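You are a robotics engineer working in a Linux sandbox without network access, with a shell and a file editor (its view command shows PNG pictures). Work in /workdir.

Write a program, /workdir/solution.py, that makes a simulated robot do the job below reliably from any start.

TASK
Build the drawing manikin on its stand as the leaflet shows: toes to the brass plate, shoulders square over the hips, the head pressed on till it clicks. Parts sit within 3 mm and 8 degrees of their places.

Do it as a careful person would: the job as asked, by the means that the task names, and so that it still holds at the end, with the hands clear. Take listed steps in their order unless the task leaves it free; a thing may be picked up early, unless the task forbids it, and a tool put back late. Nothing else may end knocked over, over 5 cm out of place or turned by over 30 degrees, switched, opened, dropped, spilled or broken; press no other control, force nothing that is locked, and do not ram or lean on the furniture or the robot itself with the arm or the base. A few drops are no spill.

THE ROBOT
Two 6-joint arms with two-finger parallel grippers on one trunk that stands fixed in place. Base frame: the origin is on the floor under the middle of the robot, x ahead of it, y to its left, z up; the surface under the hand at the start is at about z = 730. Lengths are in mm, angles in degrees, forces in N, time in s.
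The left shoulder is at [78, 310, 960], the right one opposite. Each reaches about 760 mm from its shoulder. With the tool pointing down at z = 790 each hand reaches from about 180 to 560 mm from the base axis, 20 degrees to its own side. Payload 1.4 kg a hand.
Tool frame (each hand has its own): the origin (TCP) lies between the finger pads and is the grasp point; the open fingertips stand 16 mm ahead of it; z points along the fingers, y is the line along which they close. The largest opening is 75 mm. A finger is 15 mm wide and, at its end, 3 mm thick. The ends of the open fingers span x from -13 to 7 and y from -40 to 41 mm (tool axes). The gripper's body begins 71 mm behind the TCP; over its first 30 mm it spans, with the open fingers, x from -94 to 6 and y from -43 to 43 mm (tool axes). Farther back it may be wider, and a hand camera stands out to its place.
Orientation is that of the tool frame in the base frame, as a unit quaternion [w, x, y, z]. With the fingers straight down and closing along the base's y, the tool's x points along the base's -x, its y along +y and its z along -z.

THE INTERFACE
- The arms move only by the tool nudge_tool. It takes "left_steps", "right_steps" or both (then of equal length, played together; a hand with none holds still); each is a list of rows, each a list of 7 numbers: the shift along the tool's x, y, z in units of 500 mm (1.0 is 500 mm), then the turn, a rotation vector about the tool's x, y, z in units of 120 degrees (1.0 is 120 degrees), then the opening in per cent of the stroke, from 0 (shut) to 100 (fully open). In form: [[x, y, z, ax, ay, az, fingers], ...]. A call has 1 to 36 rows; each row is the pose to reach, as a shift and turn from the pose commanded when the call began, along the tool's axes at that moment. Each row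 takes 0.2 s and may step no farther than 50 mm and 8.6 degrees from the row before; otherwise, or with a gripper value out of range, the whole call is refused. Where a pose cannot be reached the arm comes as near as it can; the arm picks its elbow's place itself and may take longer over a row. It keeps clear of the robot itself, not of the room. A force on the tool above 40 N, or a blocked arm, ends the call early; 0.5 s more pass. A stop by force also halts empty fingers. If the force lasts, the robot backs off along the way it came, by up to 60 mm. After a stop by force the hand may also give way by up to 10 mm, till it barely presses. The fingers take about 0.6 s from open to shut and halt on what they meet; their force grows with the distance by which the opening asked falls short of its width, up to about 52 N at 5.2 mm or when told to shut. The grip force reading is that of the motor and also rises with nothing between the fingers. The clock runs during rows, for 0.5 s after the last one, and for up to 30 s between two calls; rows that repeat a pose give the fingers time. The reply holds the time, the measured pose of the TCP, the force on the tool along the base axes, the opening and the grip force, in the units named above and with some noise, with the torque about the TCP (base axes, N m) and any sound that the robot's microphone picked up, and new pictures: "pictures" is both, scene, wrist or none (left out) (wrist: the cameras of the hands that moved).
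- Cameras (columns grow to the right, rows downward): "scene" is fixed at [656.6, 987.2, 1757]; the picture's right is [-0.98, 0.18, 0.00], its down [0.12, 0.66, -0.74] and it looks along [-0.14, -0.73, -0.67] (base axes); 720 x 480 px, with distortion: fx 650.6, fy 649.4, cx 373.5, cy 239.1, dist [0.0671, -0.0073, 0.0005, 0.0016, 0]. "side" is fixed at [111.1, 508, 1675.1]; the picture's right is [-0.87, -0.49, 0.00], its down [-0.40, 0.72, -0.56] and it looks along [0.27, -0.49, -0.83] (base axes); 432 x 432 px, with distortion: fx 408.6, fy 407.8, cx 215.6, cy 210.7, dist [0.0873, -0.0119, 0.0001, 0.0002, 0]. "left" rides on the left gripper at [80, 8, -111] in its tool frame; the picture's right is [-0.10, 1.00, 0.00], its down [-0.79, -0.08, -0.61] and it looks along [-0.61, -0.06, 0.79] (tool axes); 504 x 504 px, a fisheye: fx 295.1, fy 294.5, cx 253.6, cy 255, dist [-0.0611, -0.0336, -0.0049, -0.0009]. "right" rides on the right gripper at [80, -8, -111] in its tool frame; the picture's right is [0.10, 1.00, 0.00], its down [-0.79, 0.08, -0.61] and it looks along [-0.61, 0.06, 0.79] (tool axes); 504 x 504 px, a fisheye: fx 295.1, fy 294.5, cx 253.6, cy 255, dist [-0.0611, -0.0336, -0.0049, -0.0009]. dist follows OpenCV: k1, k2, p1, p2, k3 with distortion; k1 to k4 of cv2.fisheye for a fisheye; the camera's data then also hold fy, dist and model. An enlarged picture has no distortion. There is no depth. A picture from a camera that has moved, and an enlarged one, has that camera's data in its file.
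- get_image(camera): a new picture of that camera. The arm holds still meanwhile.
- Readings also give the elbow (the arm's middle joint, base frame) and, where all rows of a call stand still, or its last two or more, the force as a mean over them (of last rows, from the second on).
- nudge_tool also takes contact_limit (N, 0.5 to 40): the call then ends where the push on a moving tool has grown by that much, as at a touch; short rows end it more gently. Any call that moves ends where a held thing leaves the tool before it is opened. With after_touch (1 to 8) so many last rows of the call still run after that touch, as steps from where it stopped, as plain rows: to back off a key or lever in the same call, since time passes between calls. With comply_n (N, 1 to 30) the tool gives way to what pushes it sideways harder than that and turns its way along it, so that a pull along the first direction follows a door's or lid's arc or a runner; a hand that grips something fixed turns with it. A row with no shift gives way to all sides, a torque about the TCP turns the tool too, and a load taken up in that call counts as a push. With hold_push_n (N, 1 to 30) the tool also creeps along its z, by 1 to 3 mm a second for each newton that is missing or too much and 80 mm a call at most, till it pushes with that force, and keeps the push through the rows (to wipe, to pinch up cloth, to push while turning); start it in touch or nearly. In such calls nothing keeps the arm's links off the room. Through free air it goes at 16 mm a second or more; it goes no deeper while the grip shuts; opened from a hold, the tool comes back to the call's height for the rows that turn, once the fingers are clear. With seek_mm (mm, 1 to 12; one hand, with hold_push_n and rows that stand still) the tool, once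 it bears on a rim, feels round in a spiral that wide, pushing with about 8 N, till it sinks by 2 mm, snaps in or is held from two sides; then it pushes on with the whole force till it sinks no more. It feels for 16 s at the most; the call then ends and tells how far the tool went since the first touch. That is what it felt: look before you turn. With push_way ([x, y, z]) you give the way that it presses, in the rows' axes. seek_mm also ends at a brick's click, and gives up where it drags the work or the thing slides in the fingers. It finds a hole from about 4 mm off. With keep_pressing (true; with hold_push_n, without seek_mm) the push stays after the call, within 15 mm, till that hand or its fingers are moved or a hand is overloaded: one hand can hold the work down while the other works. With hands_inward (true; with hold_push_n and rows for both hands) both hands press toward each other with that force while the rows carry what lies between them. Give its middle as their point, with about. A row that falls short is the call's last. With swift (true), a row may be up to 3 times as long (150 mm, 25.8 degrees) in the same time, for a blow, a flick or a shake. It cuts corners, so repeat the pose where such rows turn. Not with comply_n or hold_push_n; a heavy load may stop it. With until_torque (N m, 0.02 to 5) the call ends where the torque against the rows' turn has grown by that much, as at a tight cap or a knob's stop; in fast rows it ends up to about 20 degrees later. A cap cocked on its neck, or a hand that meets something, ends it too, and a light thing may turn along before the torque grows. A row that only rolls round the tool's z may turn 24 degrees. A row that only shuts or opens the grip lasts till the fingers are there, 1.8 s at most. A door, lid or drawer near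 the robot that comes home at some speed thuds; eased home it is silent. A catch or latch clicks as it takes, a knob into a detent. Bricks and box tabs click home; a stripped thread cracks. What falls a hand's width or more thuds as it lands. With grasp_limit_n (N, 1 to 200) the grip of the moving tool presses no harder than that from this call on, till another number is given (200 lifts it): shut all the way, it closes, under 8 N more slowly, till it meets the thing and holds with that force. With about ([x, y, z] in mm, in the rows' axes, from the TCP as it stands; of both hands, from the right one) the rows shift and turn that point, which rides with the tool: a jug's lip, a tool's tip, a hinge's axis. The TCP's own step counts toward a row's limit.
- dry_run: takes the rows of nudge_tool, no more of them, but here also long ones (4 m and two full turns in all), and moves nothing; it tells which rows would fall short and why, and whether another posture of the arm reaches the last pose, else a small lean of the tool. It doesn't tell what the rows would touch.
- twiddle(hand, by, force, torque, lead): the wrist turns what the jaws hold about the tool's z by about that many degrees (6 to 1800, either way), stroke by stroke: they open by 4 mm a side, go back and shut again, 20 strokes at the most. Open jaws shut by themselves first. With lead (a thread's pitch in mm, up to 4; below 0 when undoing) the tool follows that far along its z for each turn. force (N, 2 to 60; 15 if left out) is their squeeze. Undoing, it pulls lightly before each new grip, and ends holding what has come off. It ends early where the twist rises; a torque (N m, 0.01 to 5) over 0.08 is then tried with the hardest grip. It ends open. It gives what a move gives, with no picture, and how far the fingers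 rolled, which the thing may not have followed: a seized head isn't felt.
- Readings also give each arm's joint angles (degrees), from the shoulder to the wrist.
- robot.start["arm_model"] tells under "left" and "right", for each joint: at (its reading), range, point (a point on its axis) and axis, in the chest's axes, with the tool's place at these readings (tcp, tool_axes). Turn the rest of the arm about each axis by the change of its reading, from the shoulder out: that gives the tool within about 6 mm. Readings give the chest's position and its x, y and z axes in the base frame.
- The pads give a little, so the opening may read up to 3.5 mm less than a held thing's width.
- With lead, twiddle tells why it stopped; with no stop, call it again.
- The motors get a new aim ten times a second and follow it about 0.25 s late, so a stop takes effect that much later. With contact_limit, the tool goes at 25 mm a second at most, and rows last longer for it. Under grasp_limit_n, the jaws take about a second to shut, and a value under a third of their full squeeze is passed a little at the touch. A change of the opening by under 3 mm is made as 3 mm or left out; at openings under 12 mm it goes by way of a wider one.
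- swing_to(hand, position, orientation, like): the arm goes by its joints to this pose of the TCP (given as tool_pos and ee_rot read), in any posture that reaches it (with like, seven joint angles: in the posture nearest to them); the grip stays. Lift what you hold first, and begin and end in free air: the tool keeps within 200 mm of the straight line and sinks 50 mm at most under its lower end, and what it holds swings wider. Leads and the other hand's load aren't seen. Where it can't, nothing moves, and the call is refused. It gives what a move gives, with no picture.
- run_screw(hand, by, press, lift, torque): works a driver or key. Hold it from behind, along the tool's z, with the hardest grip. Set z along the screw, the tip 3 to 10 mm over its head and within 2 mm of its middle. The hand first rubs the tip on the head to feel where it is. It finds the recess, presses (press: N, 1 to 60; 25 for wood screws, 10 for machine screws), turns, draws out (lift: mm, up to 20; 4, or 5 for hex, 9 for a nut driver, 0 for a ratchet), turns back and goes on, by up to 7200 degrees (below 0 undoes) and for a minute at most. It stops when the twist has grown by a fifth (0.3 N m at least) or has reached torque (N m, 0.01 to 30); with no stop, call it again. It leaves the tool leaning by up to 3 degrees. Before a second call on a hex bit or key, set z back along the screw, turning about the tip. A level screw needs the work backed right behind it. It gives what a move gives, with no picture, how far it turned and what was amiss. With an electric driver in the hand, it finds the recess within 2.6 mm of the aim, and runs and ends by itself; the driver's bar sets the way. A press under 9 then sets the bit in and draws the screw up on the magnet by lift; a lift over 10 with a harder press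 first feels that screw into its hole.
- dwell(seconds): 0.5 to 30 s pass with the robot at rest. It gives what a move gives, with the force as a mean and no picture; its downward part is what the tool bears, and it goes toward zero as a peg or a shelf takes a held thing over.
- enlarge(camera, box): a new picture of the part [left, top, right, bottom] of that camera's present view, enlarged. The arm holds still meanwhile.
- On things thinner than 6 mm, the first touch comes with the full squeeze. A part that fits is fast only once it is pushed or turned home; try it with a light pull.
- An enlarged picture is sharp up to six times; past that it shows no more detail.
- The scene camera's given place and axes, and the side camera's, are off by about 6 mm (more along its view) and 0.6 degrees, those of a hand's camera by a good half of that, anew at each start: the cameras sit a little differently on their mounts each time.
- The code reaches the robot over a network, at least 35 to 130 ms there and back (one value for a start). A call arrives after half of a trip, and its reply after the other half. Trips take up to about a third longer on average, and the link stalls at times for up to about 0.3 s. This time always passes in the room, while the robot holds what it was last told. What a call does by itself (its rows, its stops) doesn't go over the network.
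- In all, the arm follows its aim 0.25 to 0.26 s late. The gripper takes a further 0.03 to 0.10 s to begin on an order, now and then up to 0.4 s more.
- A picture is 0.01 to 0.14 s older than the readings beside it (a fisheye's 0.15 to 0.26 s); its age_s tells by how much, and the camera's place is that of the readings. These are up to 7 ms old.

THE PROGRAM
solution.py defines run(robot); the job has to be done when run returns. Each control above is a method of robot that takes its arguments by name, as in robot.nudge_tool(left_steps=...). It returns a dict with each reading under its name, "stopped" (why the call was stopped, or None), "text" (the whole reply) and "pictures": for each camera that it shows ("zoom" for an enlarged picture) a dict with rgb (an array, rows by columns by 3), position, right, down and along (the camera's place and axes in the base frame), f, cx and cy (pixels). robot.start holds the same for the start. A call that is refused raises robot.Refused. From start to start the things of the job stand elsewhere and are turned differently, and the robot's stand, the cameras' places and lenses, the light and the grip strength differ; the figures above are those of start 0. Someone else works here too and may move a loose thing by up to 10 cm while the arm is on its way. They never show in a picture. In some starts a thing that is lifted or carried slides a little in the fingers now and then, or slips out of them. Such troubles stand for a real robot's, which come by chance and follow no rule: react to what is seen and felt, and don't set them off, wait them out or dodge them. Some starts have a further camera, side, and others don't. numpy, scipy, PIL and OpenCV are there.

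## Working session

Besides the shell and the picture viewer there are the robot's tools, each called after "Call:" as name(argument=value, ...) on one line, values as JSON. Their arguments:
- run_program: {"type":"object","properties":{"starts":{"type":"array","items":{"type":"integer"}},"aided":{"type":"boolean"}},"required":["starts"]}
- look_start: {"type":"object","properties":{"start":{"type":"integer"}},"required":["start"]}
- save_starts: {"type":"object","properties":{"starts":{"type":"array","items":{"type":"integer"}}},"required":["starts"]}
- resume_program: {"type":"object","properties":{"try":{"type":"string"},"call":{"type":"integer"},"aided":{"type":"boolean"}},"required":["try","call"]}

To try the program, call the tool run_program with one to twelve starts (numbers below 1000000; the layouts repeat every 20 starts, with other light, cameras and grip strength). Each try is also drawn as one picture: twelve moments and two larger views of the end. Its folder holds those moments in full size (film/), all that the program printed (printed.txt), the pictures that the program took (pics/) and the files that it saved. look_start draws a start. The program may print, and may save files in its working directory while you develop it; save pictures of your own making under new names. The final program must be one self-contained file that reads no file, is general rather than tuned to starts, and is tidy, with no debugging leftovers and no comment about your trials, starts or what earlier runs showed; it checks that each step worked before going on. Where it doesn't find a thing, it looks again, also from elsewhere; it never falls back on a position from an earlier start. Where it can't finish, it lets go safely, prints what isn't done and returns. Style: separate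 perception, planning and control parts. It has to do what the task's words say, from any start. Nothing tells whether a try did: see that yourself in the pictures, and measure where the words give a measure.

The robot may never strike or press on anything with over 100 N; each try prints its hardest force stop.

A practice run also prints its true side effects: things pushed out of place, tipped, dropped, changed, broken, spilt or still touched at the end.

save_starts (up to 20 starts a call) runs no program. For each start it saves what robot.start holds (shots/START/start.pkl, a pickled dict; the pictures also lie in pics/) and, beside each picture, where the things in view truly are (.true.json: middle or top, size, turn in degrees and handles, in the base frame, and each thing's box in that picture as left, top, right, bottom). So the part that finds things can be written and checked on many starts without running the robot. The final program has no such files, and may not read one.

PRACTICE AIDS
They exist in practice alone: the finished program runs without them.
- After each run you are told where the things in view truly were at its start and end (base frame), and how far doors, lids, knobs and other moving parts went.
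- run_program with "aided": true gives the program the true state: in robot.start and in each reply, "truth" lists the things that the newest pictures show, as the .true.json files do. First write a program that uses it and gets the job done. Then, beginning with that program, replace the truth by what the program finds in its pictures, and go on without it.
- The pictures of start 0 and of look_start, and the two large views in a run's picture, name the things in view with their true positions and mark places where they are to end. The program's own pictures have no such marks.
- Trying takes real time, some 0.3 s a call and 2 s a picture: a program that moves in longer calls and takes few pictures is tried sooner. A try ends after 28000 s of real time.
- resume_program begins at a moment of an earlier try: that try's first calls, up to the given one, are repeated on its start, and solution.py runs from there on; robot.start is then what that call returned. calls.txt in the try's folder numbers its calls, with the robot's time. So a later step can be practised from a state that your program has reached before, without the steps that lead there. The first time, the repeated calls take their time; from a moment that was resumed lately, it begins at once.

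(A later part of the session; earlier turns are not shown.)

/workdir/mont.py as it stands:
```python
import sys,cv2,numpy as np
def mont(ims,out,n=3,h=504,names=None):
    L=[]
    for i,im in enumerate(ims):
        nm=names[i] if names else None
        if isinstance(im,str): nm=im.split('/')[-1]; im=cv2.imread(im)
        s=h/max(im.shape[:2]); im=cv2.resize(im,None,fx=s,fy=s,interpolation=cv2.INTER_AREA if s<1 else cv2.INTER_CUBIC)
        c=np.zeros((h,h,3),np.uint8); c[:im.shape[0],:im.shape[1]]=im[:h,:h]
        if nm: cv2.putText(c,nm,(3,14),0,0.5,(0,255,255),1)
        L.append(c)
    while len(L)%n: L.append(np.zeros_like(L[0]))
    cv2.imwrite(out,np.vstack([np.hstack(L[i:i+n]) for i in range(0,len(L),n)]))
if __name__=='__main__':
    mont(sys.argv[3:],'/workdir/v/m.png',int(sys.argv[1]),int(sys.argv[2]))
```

View /workdir/v/m.png

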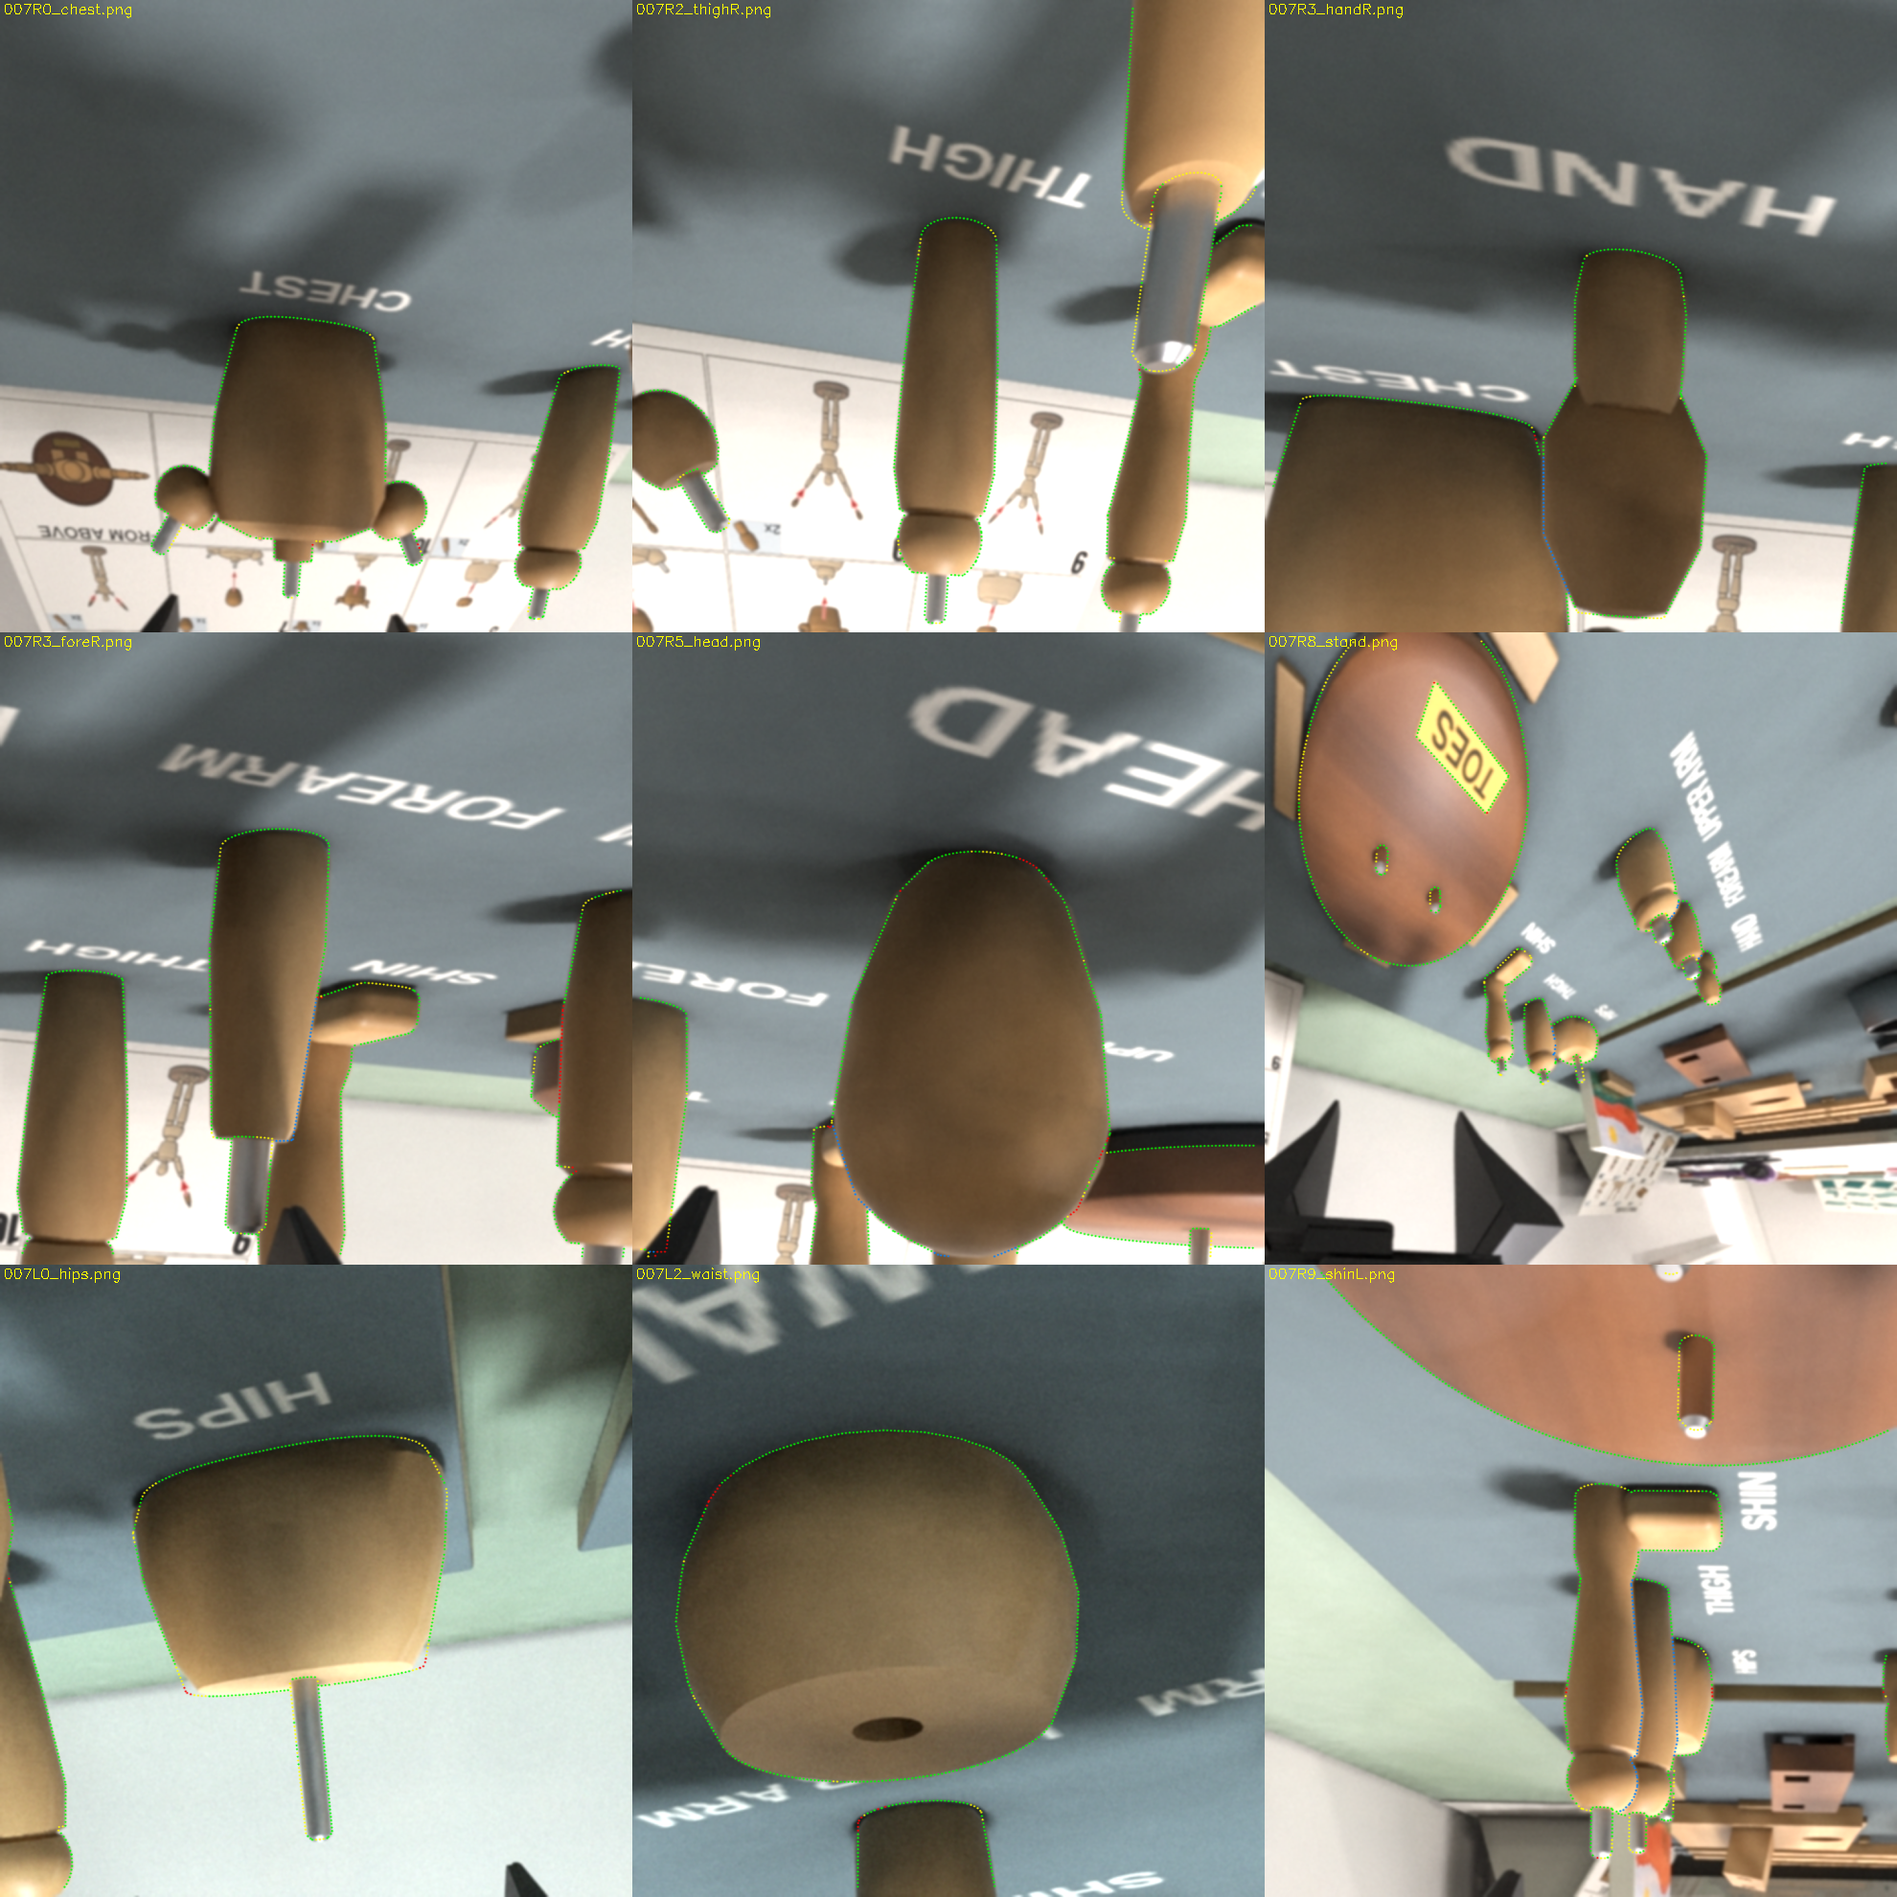

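```bash
cd /workdir; ls; cat kin0.py lib1.py; cat src/a_geom.py
```

```text
P1.json
ba.py
campo.pkl
kin0.py
lib0.py
lib1.py
mont.py
pics
plot.py
runs
shapes_fit.py
shots
solution.py
src
start0
v
import numpy as np
from scipy.spatial.transform import Rotation as Rot
def rodr(v):
    a=np.linalg.norm(v)
    if a<1e-12: return np.eye(3)
    k=v/a; K=np.array([[0,-k[2],k[1]],[k[2],0,-k[0]],[-k[1],k[0],0]])
    return np.eye(3)+np.sin(a)*K+(1-np.cos(a))*K@K
IDX=[0,1,3,4,5,6]
class Kin:
    def __init__(s,start,side):
        m=start['arm_model'][side]
        s.at=np.array(m['at'])[IDX]; s.rng=np.array(m['range'])[IDX]
        C=np.array(start['chest axes']).T; c=np.array(start['chest position'])
        s.pt=np.array(m['point'])[IDX]@C.T+c; s.ax=np.array(m['axis'])[IDX]@C.T
        s.ax/=np.linalg.norm(s.ax,axis=1)[:,None]
        s.tcp=C@np.array(m['tcp'])+c; s.R0=Rot.from_matrix(C@np.array(m['tool_axes']).T).as_matrix()
    def fk(s,q,jac=False):
        R=np.eye(3); t=np.zeros(3); P=[];A=[]
        for i in range(6):
            P.append(R@s.pt[i]+t); A.append(R@s.ax[i])
            r=rodr(s.ax[i]*np.radians(q[i]-s.at[i]))
            t=t+R@(s.pt[i]-r@s.pt[i]); R=R@r
        p=R@s.tcp+t; Rt=R@s.R0
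        if not jac: return p,Rt
        P=np.array(P);A=np.array(A)
        J=np.vstack([np.cross(A,p-P).T*np.pi/180,A.T])
        return p,Rt,J,P,A
    def ik(s,p,R,q0,it=60,w=4.):
        q=np.array(q0,float)
        W=np.array([1,1,1,w,w,w])
        for _ in range(it):
            pp,RR,J,_,_=s.fk(q,True)
            e=np.r_[p-pp,Rot.from_matrix(R@RR.T).as_rotvec(degrees=True)]*W
            if np.abs(e).max()<1e-3: break
            J=J*W[:,None]
            dq=np.linalg.solve(J.T@J+1e-2*np.eye(6),J.T@e)
            q=np.clip(q+dq*min(1,15/np.abs(dq).max()),s.rng[:,0],s.rng[:,1])
        return q,np.linalg.norm(e)
import numpy as np, cv2, pickle, time
from scipy.spatial.transform import Rotation as Rot
np.set_printoptions(precision=2,suppress=True,linewidth=200)
def q2R(q): return Rot.from_quat([q[1],q[2],q[3],q[0]]).as_matrix()
DOWN=np.array([[-1,0,0],[0,1,0],[0,0,-1.]])
def Rz(a): return Rot.from_euler('z',a,degrees=True).as_matrix()
def Ry(a): return Rot.from_euler('y',a,degrees=True).as_matrix()
def Rx(a): return Rot.from_euler('x',a,degrees=True).as_matrix()
def ori(yaw,pitch): return Rz(yaw)@Ry(-pitch)@DOWN
def rv(R): return Rot.from_matrix(R).as_rotvec(degrees=True)
LOG=[]
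class Arm:
    def __init__(s, robot, side):
        s.robot=robot; s.side=side; s.k=Kin(robot.start,side)
        s.read(robot.start); s.cp=s.p.copy(); s.cR=s.R.copy(); s.g=100; s.cq=s.q.copy()
        s.d=np.array([0.35,1.35,0.9,1.35,0.9,0.7]); s.b=np.zeros(6)
    def read(s,r):
        s.last=r
        s.p=np.array(r[s.side+'_tool_pos']); s.R=q2R(r[s.side+'_ee_rot'])
        qm=np.array(r[s.side+'_joint angles'])[IDX]
        p,R,J,_,_=s.k.fk(qm,True)
        W=np.array([1/.06]*3+[1/.04]*3)
        e=np.r_[s.p-p,rv(s.R@R.T)]*W; J=J*W[:,None]
        s.q=qm+np.linalg.solve(J.T@J+np.eye(6)/.03**2,J.T@e)
        s.F=np.array(r[s.side+'_wrist_force']); s.w=r[s.side+'_gripper_width']
    def send(s,qs,g=None,**kw):
        g=s.g if g is None else g
        poses=[]; p0,R0=s.cp,s.cR; q0=s.cq
        for q in qs:
            p,R=s.k.fk(q)
            n=int(max(1,np.ceil(np.linalg.norm(p-p0)/47),np.ceil(np.linalg.norm(rv(R@R0.T))/8.2)))
            for i in range(1,n+1): poses.append((q0+(q-q0)*i/n,)+s.k.fk(q0+(q-q0)*i/n))
            p0,R0,q0=p,R,q
        kw.setdefault('pictures','none')
        while poses:
            ch,poses=poses[:36],poses[36:]
            rows=[[*map(float,s.cR.T@(p-s.cp)/500),*map(float,rv(s.cR.T@R)/120),g] for _,p,R in ch]
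            qb=s.q.copy()
            r=s.robot.nudge_tool(**{s.side+'_steps':rows},**kw)
            s.cq,s.cp,s.cR=ch[-1]; s.g=g; s.read(r)
            LOG.append(dict(side=s.side,t=r['time_s'],rows=np.array([c[0] for c in ch]),q0=qb,q=s.q.copy(),F=s.F,w=s.w))
            if r['stopped']: print('STOPPED',r['stopped']); break
        return r
    def move(s,p,R,g=None,step=25,ast=5,relax=True,quiet=False,**kw):
        p=np.array(p,float); r=rv(R@s.R.T)
        n=int(max(1,np.ceil(np.linalg.norm(p-s.p)/step),np.ceil(np.linalg.norm(r)/ast)))
        q=s.q.copy(); qs=[]
        for i in range(1,n+1):
            qn,e=s.k.ik(s.p+(p-s.p)*i/n,Rot.from_rotvec(r*i/n,degrees=True).as_matrix()@s.R,q)
            if e>2: print('IK',e)
            qs.append(qn+s.b+s.d*np.clip((qn-q)/0.15,-1,1)); q=qn
        qs+=[qs[-1]]*2
        if relax: qs.append(q+s.b)
        r=s.send(qs,g,**kw)
        if not quiet: print(s.side,'to',p,'err',s.p-p,'qerr',s.q-q,'F',s.F,'w',s.w)
        return r
    def settle(s,p,R,n=2,**kw):
        for _ in range(n): r=s.move(p,R,**kw)
        return r
    def grip(s,g,n=4,**kw):
        r=s.send([s.cq]*n,g,**kw); print('grip',s.w,r[s.side+'_finger_force'],s.F); return r
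PICS=[]
def save(name, r, key='zoom', extra=None):
    p = dict(r['pictures'][key]); p['extra']=extra
    cv2.imwrite(name+'.png', p['rgb'][:,:,::-1])
    pickle.dump(p,open(name+'.pkl','wb'))
def fish(A,pt):
    """pixel of a base point in the hand's fisheye"""
    sg=1 if A.side=='left' else -1
    c=np.array([80,8*sg,-111.]); M=np.array([[-.1*sg,1,0],[-.79,-.08*sg,-.61],[-.61,-.06*sg,.79]])
    v=M@(A.R.T@(np.array(pt)-A.p)-c)
    th=np.arctan2(np.hypot(v[0],v[1]),v[2]); pc=A.robot.start['pictures'][A.side]; k=pc['dist']
    td=th*(1+k[0]*th**2+k[1]*th**4+k[2]*th**6+k[3]*th**8)
    u=v[:2]/np.hypot(v[0],v[1])*td
    return np.array([pc['cx']+pc['f']*u[0],pc['cy']+pc['fy']*u[1]])
def zoom(A,pt,half,name):
    u=np.clip(fish(A,pt),half,504-half)
    r=A.robot.enlarge(camera=A.side,box=[int(u[0]-half),int(u[1]-half),int(u[0]+half),int(u[1]+half)])
    save(name,r,extra=dict(p=A.p,R=A.R,q=A.q,side=A.side,w=A.w)); return r
def shot(A,name):
    r=A.robot.get_image(camera=A.side); save(name,r,A.side,extra=dict(p=A.p,R=A.R,q=A.q,side=A.side,w=A.w)); return r
PARTS={'shinL':(555,136,100),'thighL':(555,199,92),'upperL':(455,136,69),'foreL':(455,201,56),'handL':(455,266,44),'hips':(555,276,70),'waist':(373,171,18),
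'shinR':(555,-94,100),'thighR':(555,-157,92),'upperR':(455,-94,69),'foreR':(455,-159,56),'handR':(455,-224,44),'chest':(555,-264,86),'head':(373,-129,44),'stand':(520,21,36)}
RAD={'chest':54,'hips':33,'stand':62,'shinL':34,'shinR':34}
def campose(A,c,yaw,pitch):
    R=ori(yaw,pitch); sg=1 if A.side=='left' else -1
    return np.array(c)-R@np.array([80,8*sg,-111.]),R
def zoompart(A,nm,name):
    x,y,h=PARTS[nm]; r=RAD.get(nm,16)
    U=np.array([fish(A,[x+r*np.cos(a),y+r*np.sin(a),742+z]) for a in np.arange(8)*np.pi/4 for z in (0,h)])
    c=(U.max(0)+U.min(0))/2; half=max(36,(U.max(0)-U.min(0)).max()/2+14)
    u=np.clip(c,half,504-half)
    r=A.robot.enlarge(camera=A.side,box=[int(u[0]-half),int(u[1]-half),int(u[0]+half),int(u[1]+half)])
    save(name,r,extra=dict(p=A.p,R=A.R,q=A.q,side=A.side,w=A.w,part=nm)); return r
import cv2
import numpy as np
from scipy.spatial.transform import Rotation

# ======================================================================================
# Geometry. Frames are 4x4 matrices; lengths are in mm, angles in degrees.
# ======================================================================================

RAD = np.pi / 180


def frame(at=(0, 0, 0), turn=(0, 0, 0)):
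    """The frame with this origin and rotation vector."""
    T = np.eye(4)
    T[:3, :3] = cv2.Rodrigues(np.asarray(turn, float) * RAD)[0]
    T[:3, 3] = at
    return T


def twist(T):
    """Shift and rotation vector of a frame."""
    return np.r_[T[:3, 3], Rotation.from_matrix(T[:3, :3]).as_rotvec(degrees=True)]


def inv(T):
    out = np.eye(4)
    out[:3, :3] = T[:3, :3].T
    out[:3, 3] = -T[:3, :3].T @ T[:3, 3]
    return out


def apply(T, points):
    return np.asarray(points, float) @ T[:3, :3].T + T[:3, 3]


def shifted(T, by):
    """The frame moved along the base axes."""
    return frame(by) @ T


def norm(v):
    return np.linalg.norm(v, axis=-1)


def unit(v):
    return v / np.maximum(norm(v), 1e-9)[..., None]


def adjoint(T):
    """Carries a small motion given in frame T into the frame that T is given in."""
    R, p = T[:3, :3], T[:3, 3]
    A = np.zeros((6, 6))
    A[:3, :3] = A[3:, 3:] = R
    A[:3, 3:] = np.cross(p, R.T).T * RAD
    return A


def difference(T, goal):
    """Shift and turn, along the base axes, from a frame to a goal."""
    return np.r_[goal[:3, 3] - T[:3, 3], twist(goal @ inv(T))[3:]]


def between(T, goal, share):
    d = difference(T, goal) * share
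    out = frame(turn=d[3:]) @ T
    out[:3, 3] = T[:3, 3] + d[:3]
    return out


def heading(T):
    return np.arctan2(T[1, 0], T[0, 0]) / RAD


def wrap(angle, period=360):
    return (angle + period / 2) % period - period / 2
```

```bash
cd /workdir; cat src/c_vision.py; cat shapes_fit.py
```

```text
WOOD, STEEL, WALNUT, BRASS, DARK = range(5)


class Shape:
    """A solid made of lofts, each a stack of closed rings of one material."""

    def __init__(self, *lofts):
        points, edges, sides, normals, centres, materials = [], [], [], [], [], []
        self.cells = []
        first_point = first_face = 0
        for rings, material in lofts:
            count, around = rings.shape[:2]
            ends = [np.broadcast_to(r.mean(0), (1, around, 3)) for r in (rings[0], rings[-1])]
            capped = np.concatenate([ends[0], rings, ends[1]])
            a, d = capped[:-1], capped[1:]
            b, c = np.roll(a, -1, 1), np.roll(d, -1, 1)
            normal = unit(np.cross(c - a, d - b)).reshape(-1, 3)
            centre = ((a + b + c + d) / 4).reshape(-1, 3)
            point = np.arange(count * around).reshape(count, around)
            face = np.arange((count + 1) * around).reshape(count + 1, around)
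            edge = np.c_[np.r_[point.ravel(), point[:-1].ravel()],
                         np.r_[np.roll(point, -1, 1).ravel(), point[1:].ravel()]]
            side = np.c_[np.r_[face[:-1].ravel(), np.roll(face[1:-1], 1, 1).ravel()],
                         np.r_[face[1:].ravel(), face[1:-1].ravel()]]
            convex = ((centre[side[:, 1]] - centre[side[:, 0]])
                      * (normal[side[:, 1]] - normal[side[:, 0]])).sum(1) > -1e-9
            points.append(rings.reshape(-1, 3))
            edges.append(edge[convex] + first_point)
            sides.append(side[convex] + first_face)
            normals.append(normal)
            centres.append(centre)
            materials.append(np.full(convex.sum(), material))
            self.cells += [(first_point + i * around, first_point + (i + 2) * around, material)
                           for i in range(count - 1)]
            first_point += point.size
            first_face += face.size
        self.points, self.edges, self.sides, self.normals, self.centres, self.materials = map(
            np.concatenate, (points, edges, sides, normals, centres, materials))
        self.middle = (self.points.max(0) + self.points.min(0)) / 2
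        self.radius = norm(self.points - self.middle).max()


def loft(profile, material=WOOD, square=2.0, at=np.eye(4), around=28):
    """Rings from rows (z, radius) or (z, half depth, half width); 'square' is the superellipse's power."""
    profile = np.asarray(profile, float)
    angle = (np.arange(around) + 0.5) * 2 * np.pi / around
    x, y = (np.sign(f) * np.abs(f) ** (2 / square) for f in (np.cos(angle), np.sin(angle)))
    rings = np.stack([np.outer(profile[:, 1], x), np.outer(profile[:, -1], y),
                      np.outer(profile[:, 0], np.ones(around))], -1)
    return apply(at, rings), material


def ball(centre, radius, low, high, at=np.eye(4)):
    """The slice of a sphere between two heights."""
    angle = np.linspace(*np.arcsin(np.clip((np.array([low, high]) - centre) / radius, -0.995, 0.995)), 8)
    return loft(np.c_[centre + radius * np.sin(angle), radius * np.cos(angle)], at=at)


def pin(low, high, at=np.eye(4)):
    return loft([(low, 3), (high - 1.2, 3), (high, 1.8)], STEEL, at=at, around=16)


def block(sections, material=DARK):
    """Rectangular rings from rows (z, least x, most x, least y, most y)."""
    return np.array([[(x0, y0, z), (x1, y0, z), (x1, y1, z), (x0, y1, z)]
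                     for z, x0, x1, y0, y1 in sections], float), material


class Node:
    """Anything whose frame is estimated: a camera or, with a shape, a body."""

    def __init__(self, pose, shape=None, name=""):
        self.pose, self.shape, self.name = pose, shape, name


def ramp(x, low, high):
    return np.clip((x - low) / (high - low), 0, 1)


def chroma(rgb):
    log = np.log(rgb + 4)
    return np.stack([log[..., 0] - log[..., 2], log[..., 0] - log[..., 1]], -1)


def sample(image, uv):
    flat = np.ascontiguousarray(uv.reshape(len(uv), -1, 2), np.float32)
    out = cv2.remap(image, flat, None, cv2.INTER_LINEAR, borderMode=cv2.BORDER_REPLICATE)
    return out.reshape(uv.shape[:-1] + image.shape[2:])


class Lens:
    def __init__(self, picture):
        self.focal = np.array([picture["f"], picture.get("fy", picture["f"])])
        self.centre = np.array([picture["cx"], picture["cy"]])
        self.fisheye = np.asarray(picture["dist"]) if picture.get("model") == "fisheye" else None
        self.size = np.array(picture["rgb"].shape[1::-1])

    def project(self, points):
        """Pixels of points in the camera's frame."""
        if self.fisheye is None:
            flat = points[..., :2] / np.maximum(points[..., 2:], 1e-3)
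        else:
            off = np.maximum(norm(points[..., :2]), 1e-9)
            angle = np.minimum(np.arctan2(off, points[..., 2]), 1.25)
            bent = angle * np.polyval(np.r_[self.fisheye[::-1], 1], angle ** 2)
            flat = points[..., :2] * (bent / off)[..., None]
        return flat * self.focal + self.centre

    def sees(self, uv, margin=4):
        inside = ((uv > margin) & (uv < self.size - 1 - margin)).all(-1)
        if self.fisheye is not None:
            inside &= norm(uv - self.centre) < 0.92 * self.focal[0] - margin
        return inside


class View:
    """A picture, the camera that took it, and how much each pixel looks like each material."""

    def __init__(self, picture, camera, grey):
        self.lens, self.camera = Lens(picture), camera
        self.rgb = cv2.GaussianBlur(picture["rgb"].astype(np.float32), (0, 0), 0.7)
        smooth = cv2.GaussianBlur(self.rgb, (0, 0), 0.8)
        warm, red = np.moveaxis(chroma(smooth) - np.float32(grey), -1, 0)
        hue = red - 0.39 * warm
        light = smooth.mean(-1)
        self.looks = {
            WOOD: ramp(warm, 0.18, 0.45) * ramp(hue, 0.13, 0.06) * ramp(hue, -0.17, -0.11),
            WALNUT: ramp(warm, 0.0, 0.2) * ramp(hue - 0.04 * warm, -0.01, 0.04),
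            BRASS: ramp(warm, 0.3, 0.5) * ramp(hue, -0.02, -0.1),
            DARK: ramp(light, 75, 45) * ramp(warm, 0.3, 0.15),
        }


class Outline:
    """The visible outline of each body in one view, as points with outward normals."""

    def __init__(self, view, bodies, spacing=4.0):
        lens = view.lens
        self.labels = np.full(lens.size[::-1], -1, np.int16)
        self.depths = np.full(lens.size[::-1], 1e6, np.float32)
        self.bodies = bodies
        shown, cells = [], []
        for index, body in enumerate(bodies):
            T = inv(view.camera.pose) @ body.pose
            points = apply(T, body.shape.points)
            uv = np.clip(lens.project(points), -2e4, 2e4)
            ahead = points[:, 2] > 0.25 * norm(points)
            if not ahead.any() or (uv[ahead].max(0) < -60).any() or (uv[ahead].min(0) > lens.size + 60).any():
                continue
            shown.append((index, T, uv, ahead))
            for start, stop, material in body.shape.cells:
                if ahead[start:stop].all():
                    depth = norm(points[start:stop].mean(0)) + (60 if material == WALNUT else 0)
                    cells.append((depth, index * 8 + material, uv[start:stop]))
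        for depth, label, uv in sorted(cells, key=lambda cell: -cell[0]):
            hull = cv2.convexHull(np.round(uv * 8).astype(np.int32))
            cv2.fillConvexPoly(self.labels, hull, label, shift=3)
            cv2.fillConvexPoly(self.depths, hull, float(depth), shift=3)
        traced = [self.trace(lens, spacing, *entry) for entry in shown]
        empty = (np.zeros(0, int), np.zeros(0, int), np.zeros((0, 3)), np.zeros((0, 2)), np.zeros((0, 2)),
                 np.zeros(0, bool), np.zeros((0, 3)))
        self.owner, self.material, self.point, self.uv, self.normal, self.faint, self.source = map(
            np.concatenate, zip(empty, *traced))

    def trace(self, lens, spacing, index, T, uv, ahead):
        shape = self.bodies[index].shape
        facing = ((inv(T)[:3, 3] - shape.centres) * shape.normals).sum(1) > 0
        rim = np.flatnonzero((facing[shape.sides[:, 0]] != facing[shape.sides[:, 1]])
                             & ahead[shape.edges].all(1))
        ends = shape.edges[rim]
        along = uv[ends[:, 1]] - uv[ends[:, 0]]
        length = np.minimum(norm(along), 1500) + 1e-6
        total = np.cumsum(length)
        spots = np.arange(spacing / 2, length.sum(), spacing)
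        which = np.minimum(np.searchsorted(total, spots), len(rim) - 1)
        share = (1 - (total[which] - spots) / length[which])[:, None]
        rim, ends = rim[which], ends[which]
        start, stop = shape.points[ends[:, 0]], shape.points[ends[:, 1]]
        point = start + (stop - start) * share
        at = lens.project(apply(T, point))
        tangent = unit(lens.project(apply(T, point + 0.01 * (stop - start))) - at)
        normal = tangent[:, ::-1] * [1, -1]
        outward = lens.project(apply(T, point + 0.1 * shape.normals[shape.sides[rim]].sum(1))) - at
        normal *= np.sign((normal * outward).sum(1))[:, None]
        material = shape.materials[rim]
        inner, outer = (tuple(np.clip(np.round(at + step * normal), 0, lens.size - 1).astype(int).T[::-1])
                        for step in (-1.5, 2.5))
        own = index * 8 + material
        beyond = self.labels[outer]
        keep = (lens.sees(at, 6) & (self.labels[inner] == own) & (beyond != own)
                & (self.depths[outer] > self.depths[inner])
                & ((beyond // 8 != index) | (material == BRASS) | (material == STEEL)))
        faint = (beyond >= 0) & (beyond % 8 == material)
        return (np.full(keep.sum(), index), material[keep], point[keep], at[keep], normal[keep], faint[keep],
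                np.c_[ends, share][keep])


def find_edges(view, material, uv, normal, reach):
    """How far along each normal the material ends, and how clear that edge is (0 to 1)."""
    half = 4
    steps = np.arange(-reach - half, reach + half + 1)
    tangent = normal[:, ::-1] * [1, -1]
    line = uv[:, None] + steps[None, :, None] * normal[:, None]
    lines = [line + side * tangent[:, None] for side in (-1.2, 0, 1.2)]
    colour = sum(sample(view.rgb, part) for part in lines) / 3
    look = np.zeros(colour.shape[:2])
    for kind, image in view.looks.items():
        rows = material == kind
        if rows.any():
            look[rows] = sum(sample(image, part[rows]) for part in lines) / 3
    width = 2 * reach + 1
    inside = sum(look[:, i:i + width] for i in range(0, half - 1)) / (half - 1)
    outside = sum(look[:, i:i + width] for i in range(half + 2, 2 * half + 1)) / (half - 1)
    jump = norm(colour[:, half + 1:half + 1 + width] - colour[:, half - 1:half - 1 + width])
    jump /= jump.max(1, keepdims=True) + 1e-6
    offsets = steps[half:-half]
    inside[material == STEEL] = 1
    score = (inside - outside) * (0.5 + 0.5 * jump) * (1 - 0.3 * (offsets / (reach + 1)) ** 2)
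    best = score.argmax(1)
    rows = np.arange(len(uv))
    near = colour[rows[:, None], best[:, None] + np.arange(2 * half + 1)]
    contrast = near[:, -2:].mean(1) - near[:, :2].mean(1)
    slope = np.maximum((np.diff(near, axis=1) * unit(contrast)[:, None]).sum(-1), 0) ** 2
    fine = slope @ (np.arange(2 * half) - half + 0.5) / (slope.sum(1) + 1e-9)
    clear = ramp((inside - outside)[rows, best], 0.25, 0.6) * ramp(norm(contrast), 5, 14)
    offset = offsets[best] + fine
    return offset, clear * view.lens.sees(uv + offset[:, None] * normal)


def best_shift(view, material, uv, normal, reach):
    """The shift in the picture that lays an outline best on its material's edges."""
    pick = np.linspace(0, len(uv) - 1, min(len(uv), 260)).astype(int)
    material, uv, normal = material[pick], uv[pick], normal[pick]
    step = max(1.5, reach / 14)
    ticks = np.arange(-np.ceil(reach / step), np.ceil(reach / step) + 1) * step
    shifts = np.stack(np.meshgrid(ticks, ticks), -1).reshape(-1, 2)
    score = np.zeros(len(shifts))
    gap = 1.5 + step
    for kind in set(material) & set(view.looks):
        image = cv2.GaussianBlur(view.looks[kind], (0, 0), 0.5 * step)
        rows = material == kind
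        at = uv[rows, None] + shifts
        edge = sample(image, at - gap * normal[rows, None]) - sample(image, at + gap * normal[rows, None])
        score += (edge * view.lens.sees(at, 0)).sum(0)
    score *= 1 - 0.15 * (norm(shifts) / reach) ** 2
    return shifts[score.argmax()]


def edge_rows(view, body, point, normal):
    """Pixels of a body's points, and how they move along the normals with the body and the camera."""
    T = inv(view.camera.pose) @ body.pose
    seen = apply(T, point)
    uv = view.lens.project(seen)
    slope = np.stack([((view.lens.project(seen + d) - uv) * normal).sum(1) for d in np.eye(3) * 0.01], 1) / 0.01
    local = slope @ T[:3, :3]
    return uv, np.c_[local, np.cross(point, local) * RAD], -np.c_[slope, np.cross(seen, slope) * RAD]
exec(open('/workdir/src/a_geom.py').read()); exec(open('/workdir/src/c_vision.py').read())
import pickle,glob,copy,json,os
from mont import mont
np.set_printoptions(precision=2,suppress=True,linewidth=200)
P0=dict(
 shin=dict(body=[[0,9.2],[10,9.2],[20,7.2],[42,9.6],[58,11],[70,9.8]],ball=[78,10.6],top=86,foot=[8,33,9,5.5,11]),
 thigh=dict(body=[[0,9],[25,11.5],[51,13.5],[62,12]],ball=[70,11.8],top=78),
 upper=dict(body=[[0,7.5],[20,9.5],[42,8.3]],ball=[49,8.3],top=55),
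 fore=dict(body=[[0,7.3],[14,8.5],[42,6]]),
 hand=dict(body=[[0,6.3],[7,7],[17,6]],palm=[[14,3.5,6],[24,4.8,10.5],[36,4,9.5],[44,2.5,5]],sq=[2.2]),
 hips=dict(body=[[0,17,29],[6,18.5,31],[20,17.5,29],[38,14,23]],sq=[2.6]),
 waist=dict(body=[[0,12.5],[4,15.3],[9,16],[14,15.3],[18,12.5]]),
 chest=dict(body=[[0,13,22],[20,17,28],[45,20,33],[62,18,31]],sq=[2.6],cap=[66,8,12],neck=[7,72],sh=[41,55,11,30,8]),
 head=dict(body=[[0,7],[6,11],[16,14.5],[27,15.5],[36,13],[41.5,8.5],[44,3]]),
 stand=dict(body=[[3,57],[19,57],[22,54]],pins=[15,36],plate=[-40,7,17]),
)
H=dict(shin=100,thigh=92,upper=69,fore=56,hand=44,hips=70,waist=18,chest=86,head=44)
def build(k,p):
    if k in('shin','thigh','upper'):
        L=[loft(p['body']),ball(p['ball'][0],p['ball'][1],p['body'][-1][0],p['top']),pin(p['top'],H[k])]
        if k=='shin':
            x0,x1,w,zc,h=p['foot']; r=2.5
            L.append(loft([(x0,h/2-r,w-r),(x0+.3*r,h/2-.3*r,w-.3*r),(x0+r,h/2,w),(x1-r,h/2,w),(x1-.3*r,h/2-.3*r,w-.3*r),(x1,h/2-r,w-r)],square=5,at=frame((0,0,zc),(0,-90,0))))
    elif k=='fore': L=[loft(p['body']),pin(p['body'][-1][0],H[k])]
    elif k=='hand': L=[loft(p['body']),loft(p['palm'],square=p['sq'][0])]
    elif k=='hips': L=[loft(p['body'],square=p['sq'][0],around=40),pin(p['body'][-1][0],H[k])]
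    elif k=='chest':
        L=[loft(list(p['body'])+[p['cap']],square=p['sq'][0],around=40),loft([(p['cap'][0],p['neck'][0]),(p['neck'][1],p['neck'][0])]),pin(p['neck'][1],86)]
        y,z,r,a,c=p['sh']
        for s in(1,-1):
            T=frame((0,s*y,z),(-s*a,0,0)); L+=[ball(0,r,-r,c,T),pin(c,c+14,T)]
    elif k=='stand':
        x,a,b=p['plate']; top=p['body'][-1][0]
        L=[loft(p['body'],WALNUT,around=64),block([(top,x-a,x+a,-b,b),(top+.5,x-a,x+a,-b,b)],BRASS)]+[pin(top,p['pins'][1],frame((0,s*p['pins'][0],0))) for s in(1,-1)]
    else: L=[loft(p['body'])]
    return Shape(*L)
PLACES=[('shin',555,136),('thigh',555,199),('upper',455,136),('fore',455,201),('hand',455,266),('hips',555,276),('waist',373,171),('shin',555,-94),('thigh',555,-157),('upper',455,-94),('fore',455,-159),('hand',455,-224),('chest',555,-264),('head',373,-129),('stand',520,21)]
def campose(p):
    T=np.eye(4); T[:3,:3]=Rotation.from_matrix(np.c_[p['right'],p['down'],p['along']]).as_matrix(); T[:3,3]=p['position']; return T
def grey_of(pic):
    return chroma(pic['rgb'][440:500,200:300].reshape(-1,3).mean(0))
def overlay(view,out,off=None,clear=None,scale=2,gain=1.0):
    im=cv2.resize(np.clip(view.rgb[:,:,::-1]*gain,0,255).astype(np.uint8),None,fx=scale,fy=scale,interpolation=cv2.INTER_CUBIC)
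    for i,u in enumerate(out.uv):
        c=(0,255,0)
        if out.faint[i]: c=(255,128,0)
        elif clear is not None and (clear[i]<.3): c=(0,0,255)
        elif off is not None and abs(off[i])>1.5: c=(0,255,255)
        cv2.circle(im,tuple(np.round(((u+.5)*scale-.5)*8).astype(int)),8,c,-1,cv2.LINE_AA,3)
    return im
def fitcam(view,bodies,prior,reach0=60,its=(14,10,7,5,4,4),sig=(6,6,6,3,3,3)):
    for it,reach in enumerate(its):
        o=Outline(view,bodies); ok=~o.faint&(o.material!=STEEL)&(o.material!=DARK)
        if ok.sum()<10: return o,None,None
        sh=best_shift(view,o.material[ok],o.uv[ok],o.normal[ok],reach0) if it==0 and reach0 else np.zeros(2)
        off,cl=find_edges(view,o.material,o.uv+sh,o.normal,reach); cl=cl*ok
        tgt=o.uv+sh+off[:,None]*o.normal
        for inner in range(4):
            A=np.zeros((len(off),6)); r=np.zeros(len(off))
            for b in set(o.owner):
                m=o.owner==b; uv,Jb,Jc=edge_rows(view,bodies[b],o.point[m],o.normal[m]); A[m]=Jc; r[m]=((tgt[m]-uv)*o.normal[m]).sum(1)
            s=max(1.,reach/4); w=cl/(1+((r if inner or it else off)/s)**2)/s**2*.3
            W=np.diag(1/np.array(sig,float)**2); e=twist(inv(view.camera.pose)@prior)
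            d=np.linalg.solve(A.T@(A*w[:,None])+W,A.T@(w*r)+W@e)
            view.camera.pose=view.camera.pose@frame(d[:3],d[3:])
    o=Outline(view,bodies); off,cl=find_edges(view,o.material,o.uv,o.normal,4)
    return o,off,cl
if __name__=='__main__':
    S={k:build(k,p) for k,p in P0.items()}
    bodies=[Node(frame((x,y,742)),S[k],k) for k,x,y in PLACES]
    st=pickle.load(open('shots/1/start.pkl','rb')); G={s:grey_of(st['pictures'][s]) for s in('left','right')}; print(G)
    ims=[];nm=[]
    for f in sorted(glob.glob('runs/007_start1/[RL]*_full.pkl')):
        p=pickle.load(open(f,'rb')); T=campose(p); v=View(p,Node(T.copy()),G[p['extra']['side']])
        o,off,cl=fitcam(v,bodies,T,30,(8,6,5,4,3,3))
        print(f,twist(inv(T)@v.camera.pose),len(off),(cl*(abs(off)<1.5)).sum().round())
        ims.append(overlay(v,o,off,cl,gain=1.3));nm.append(f.split('/')[-1])
    mont(ims[:6],'v/m.png',3,660,nm[:6])
```

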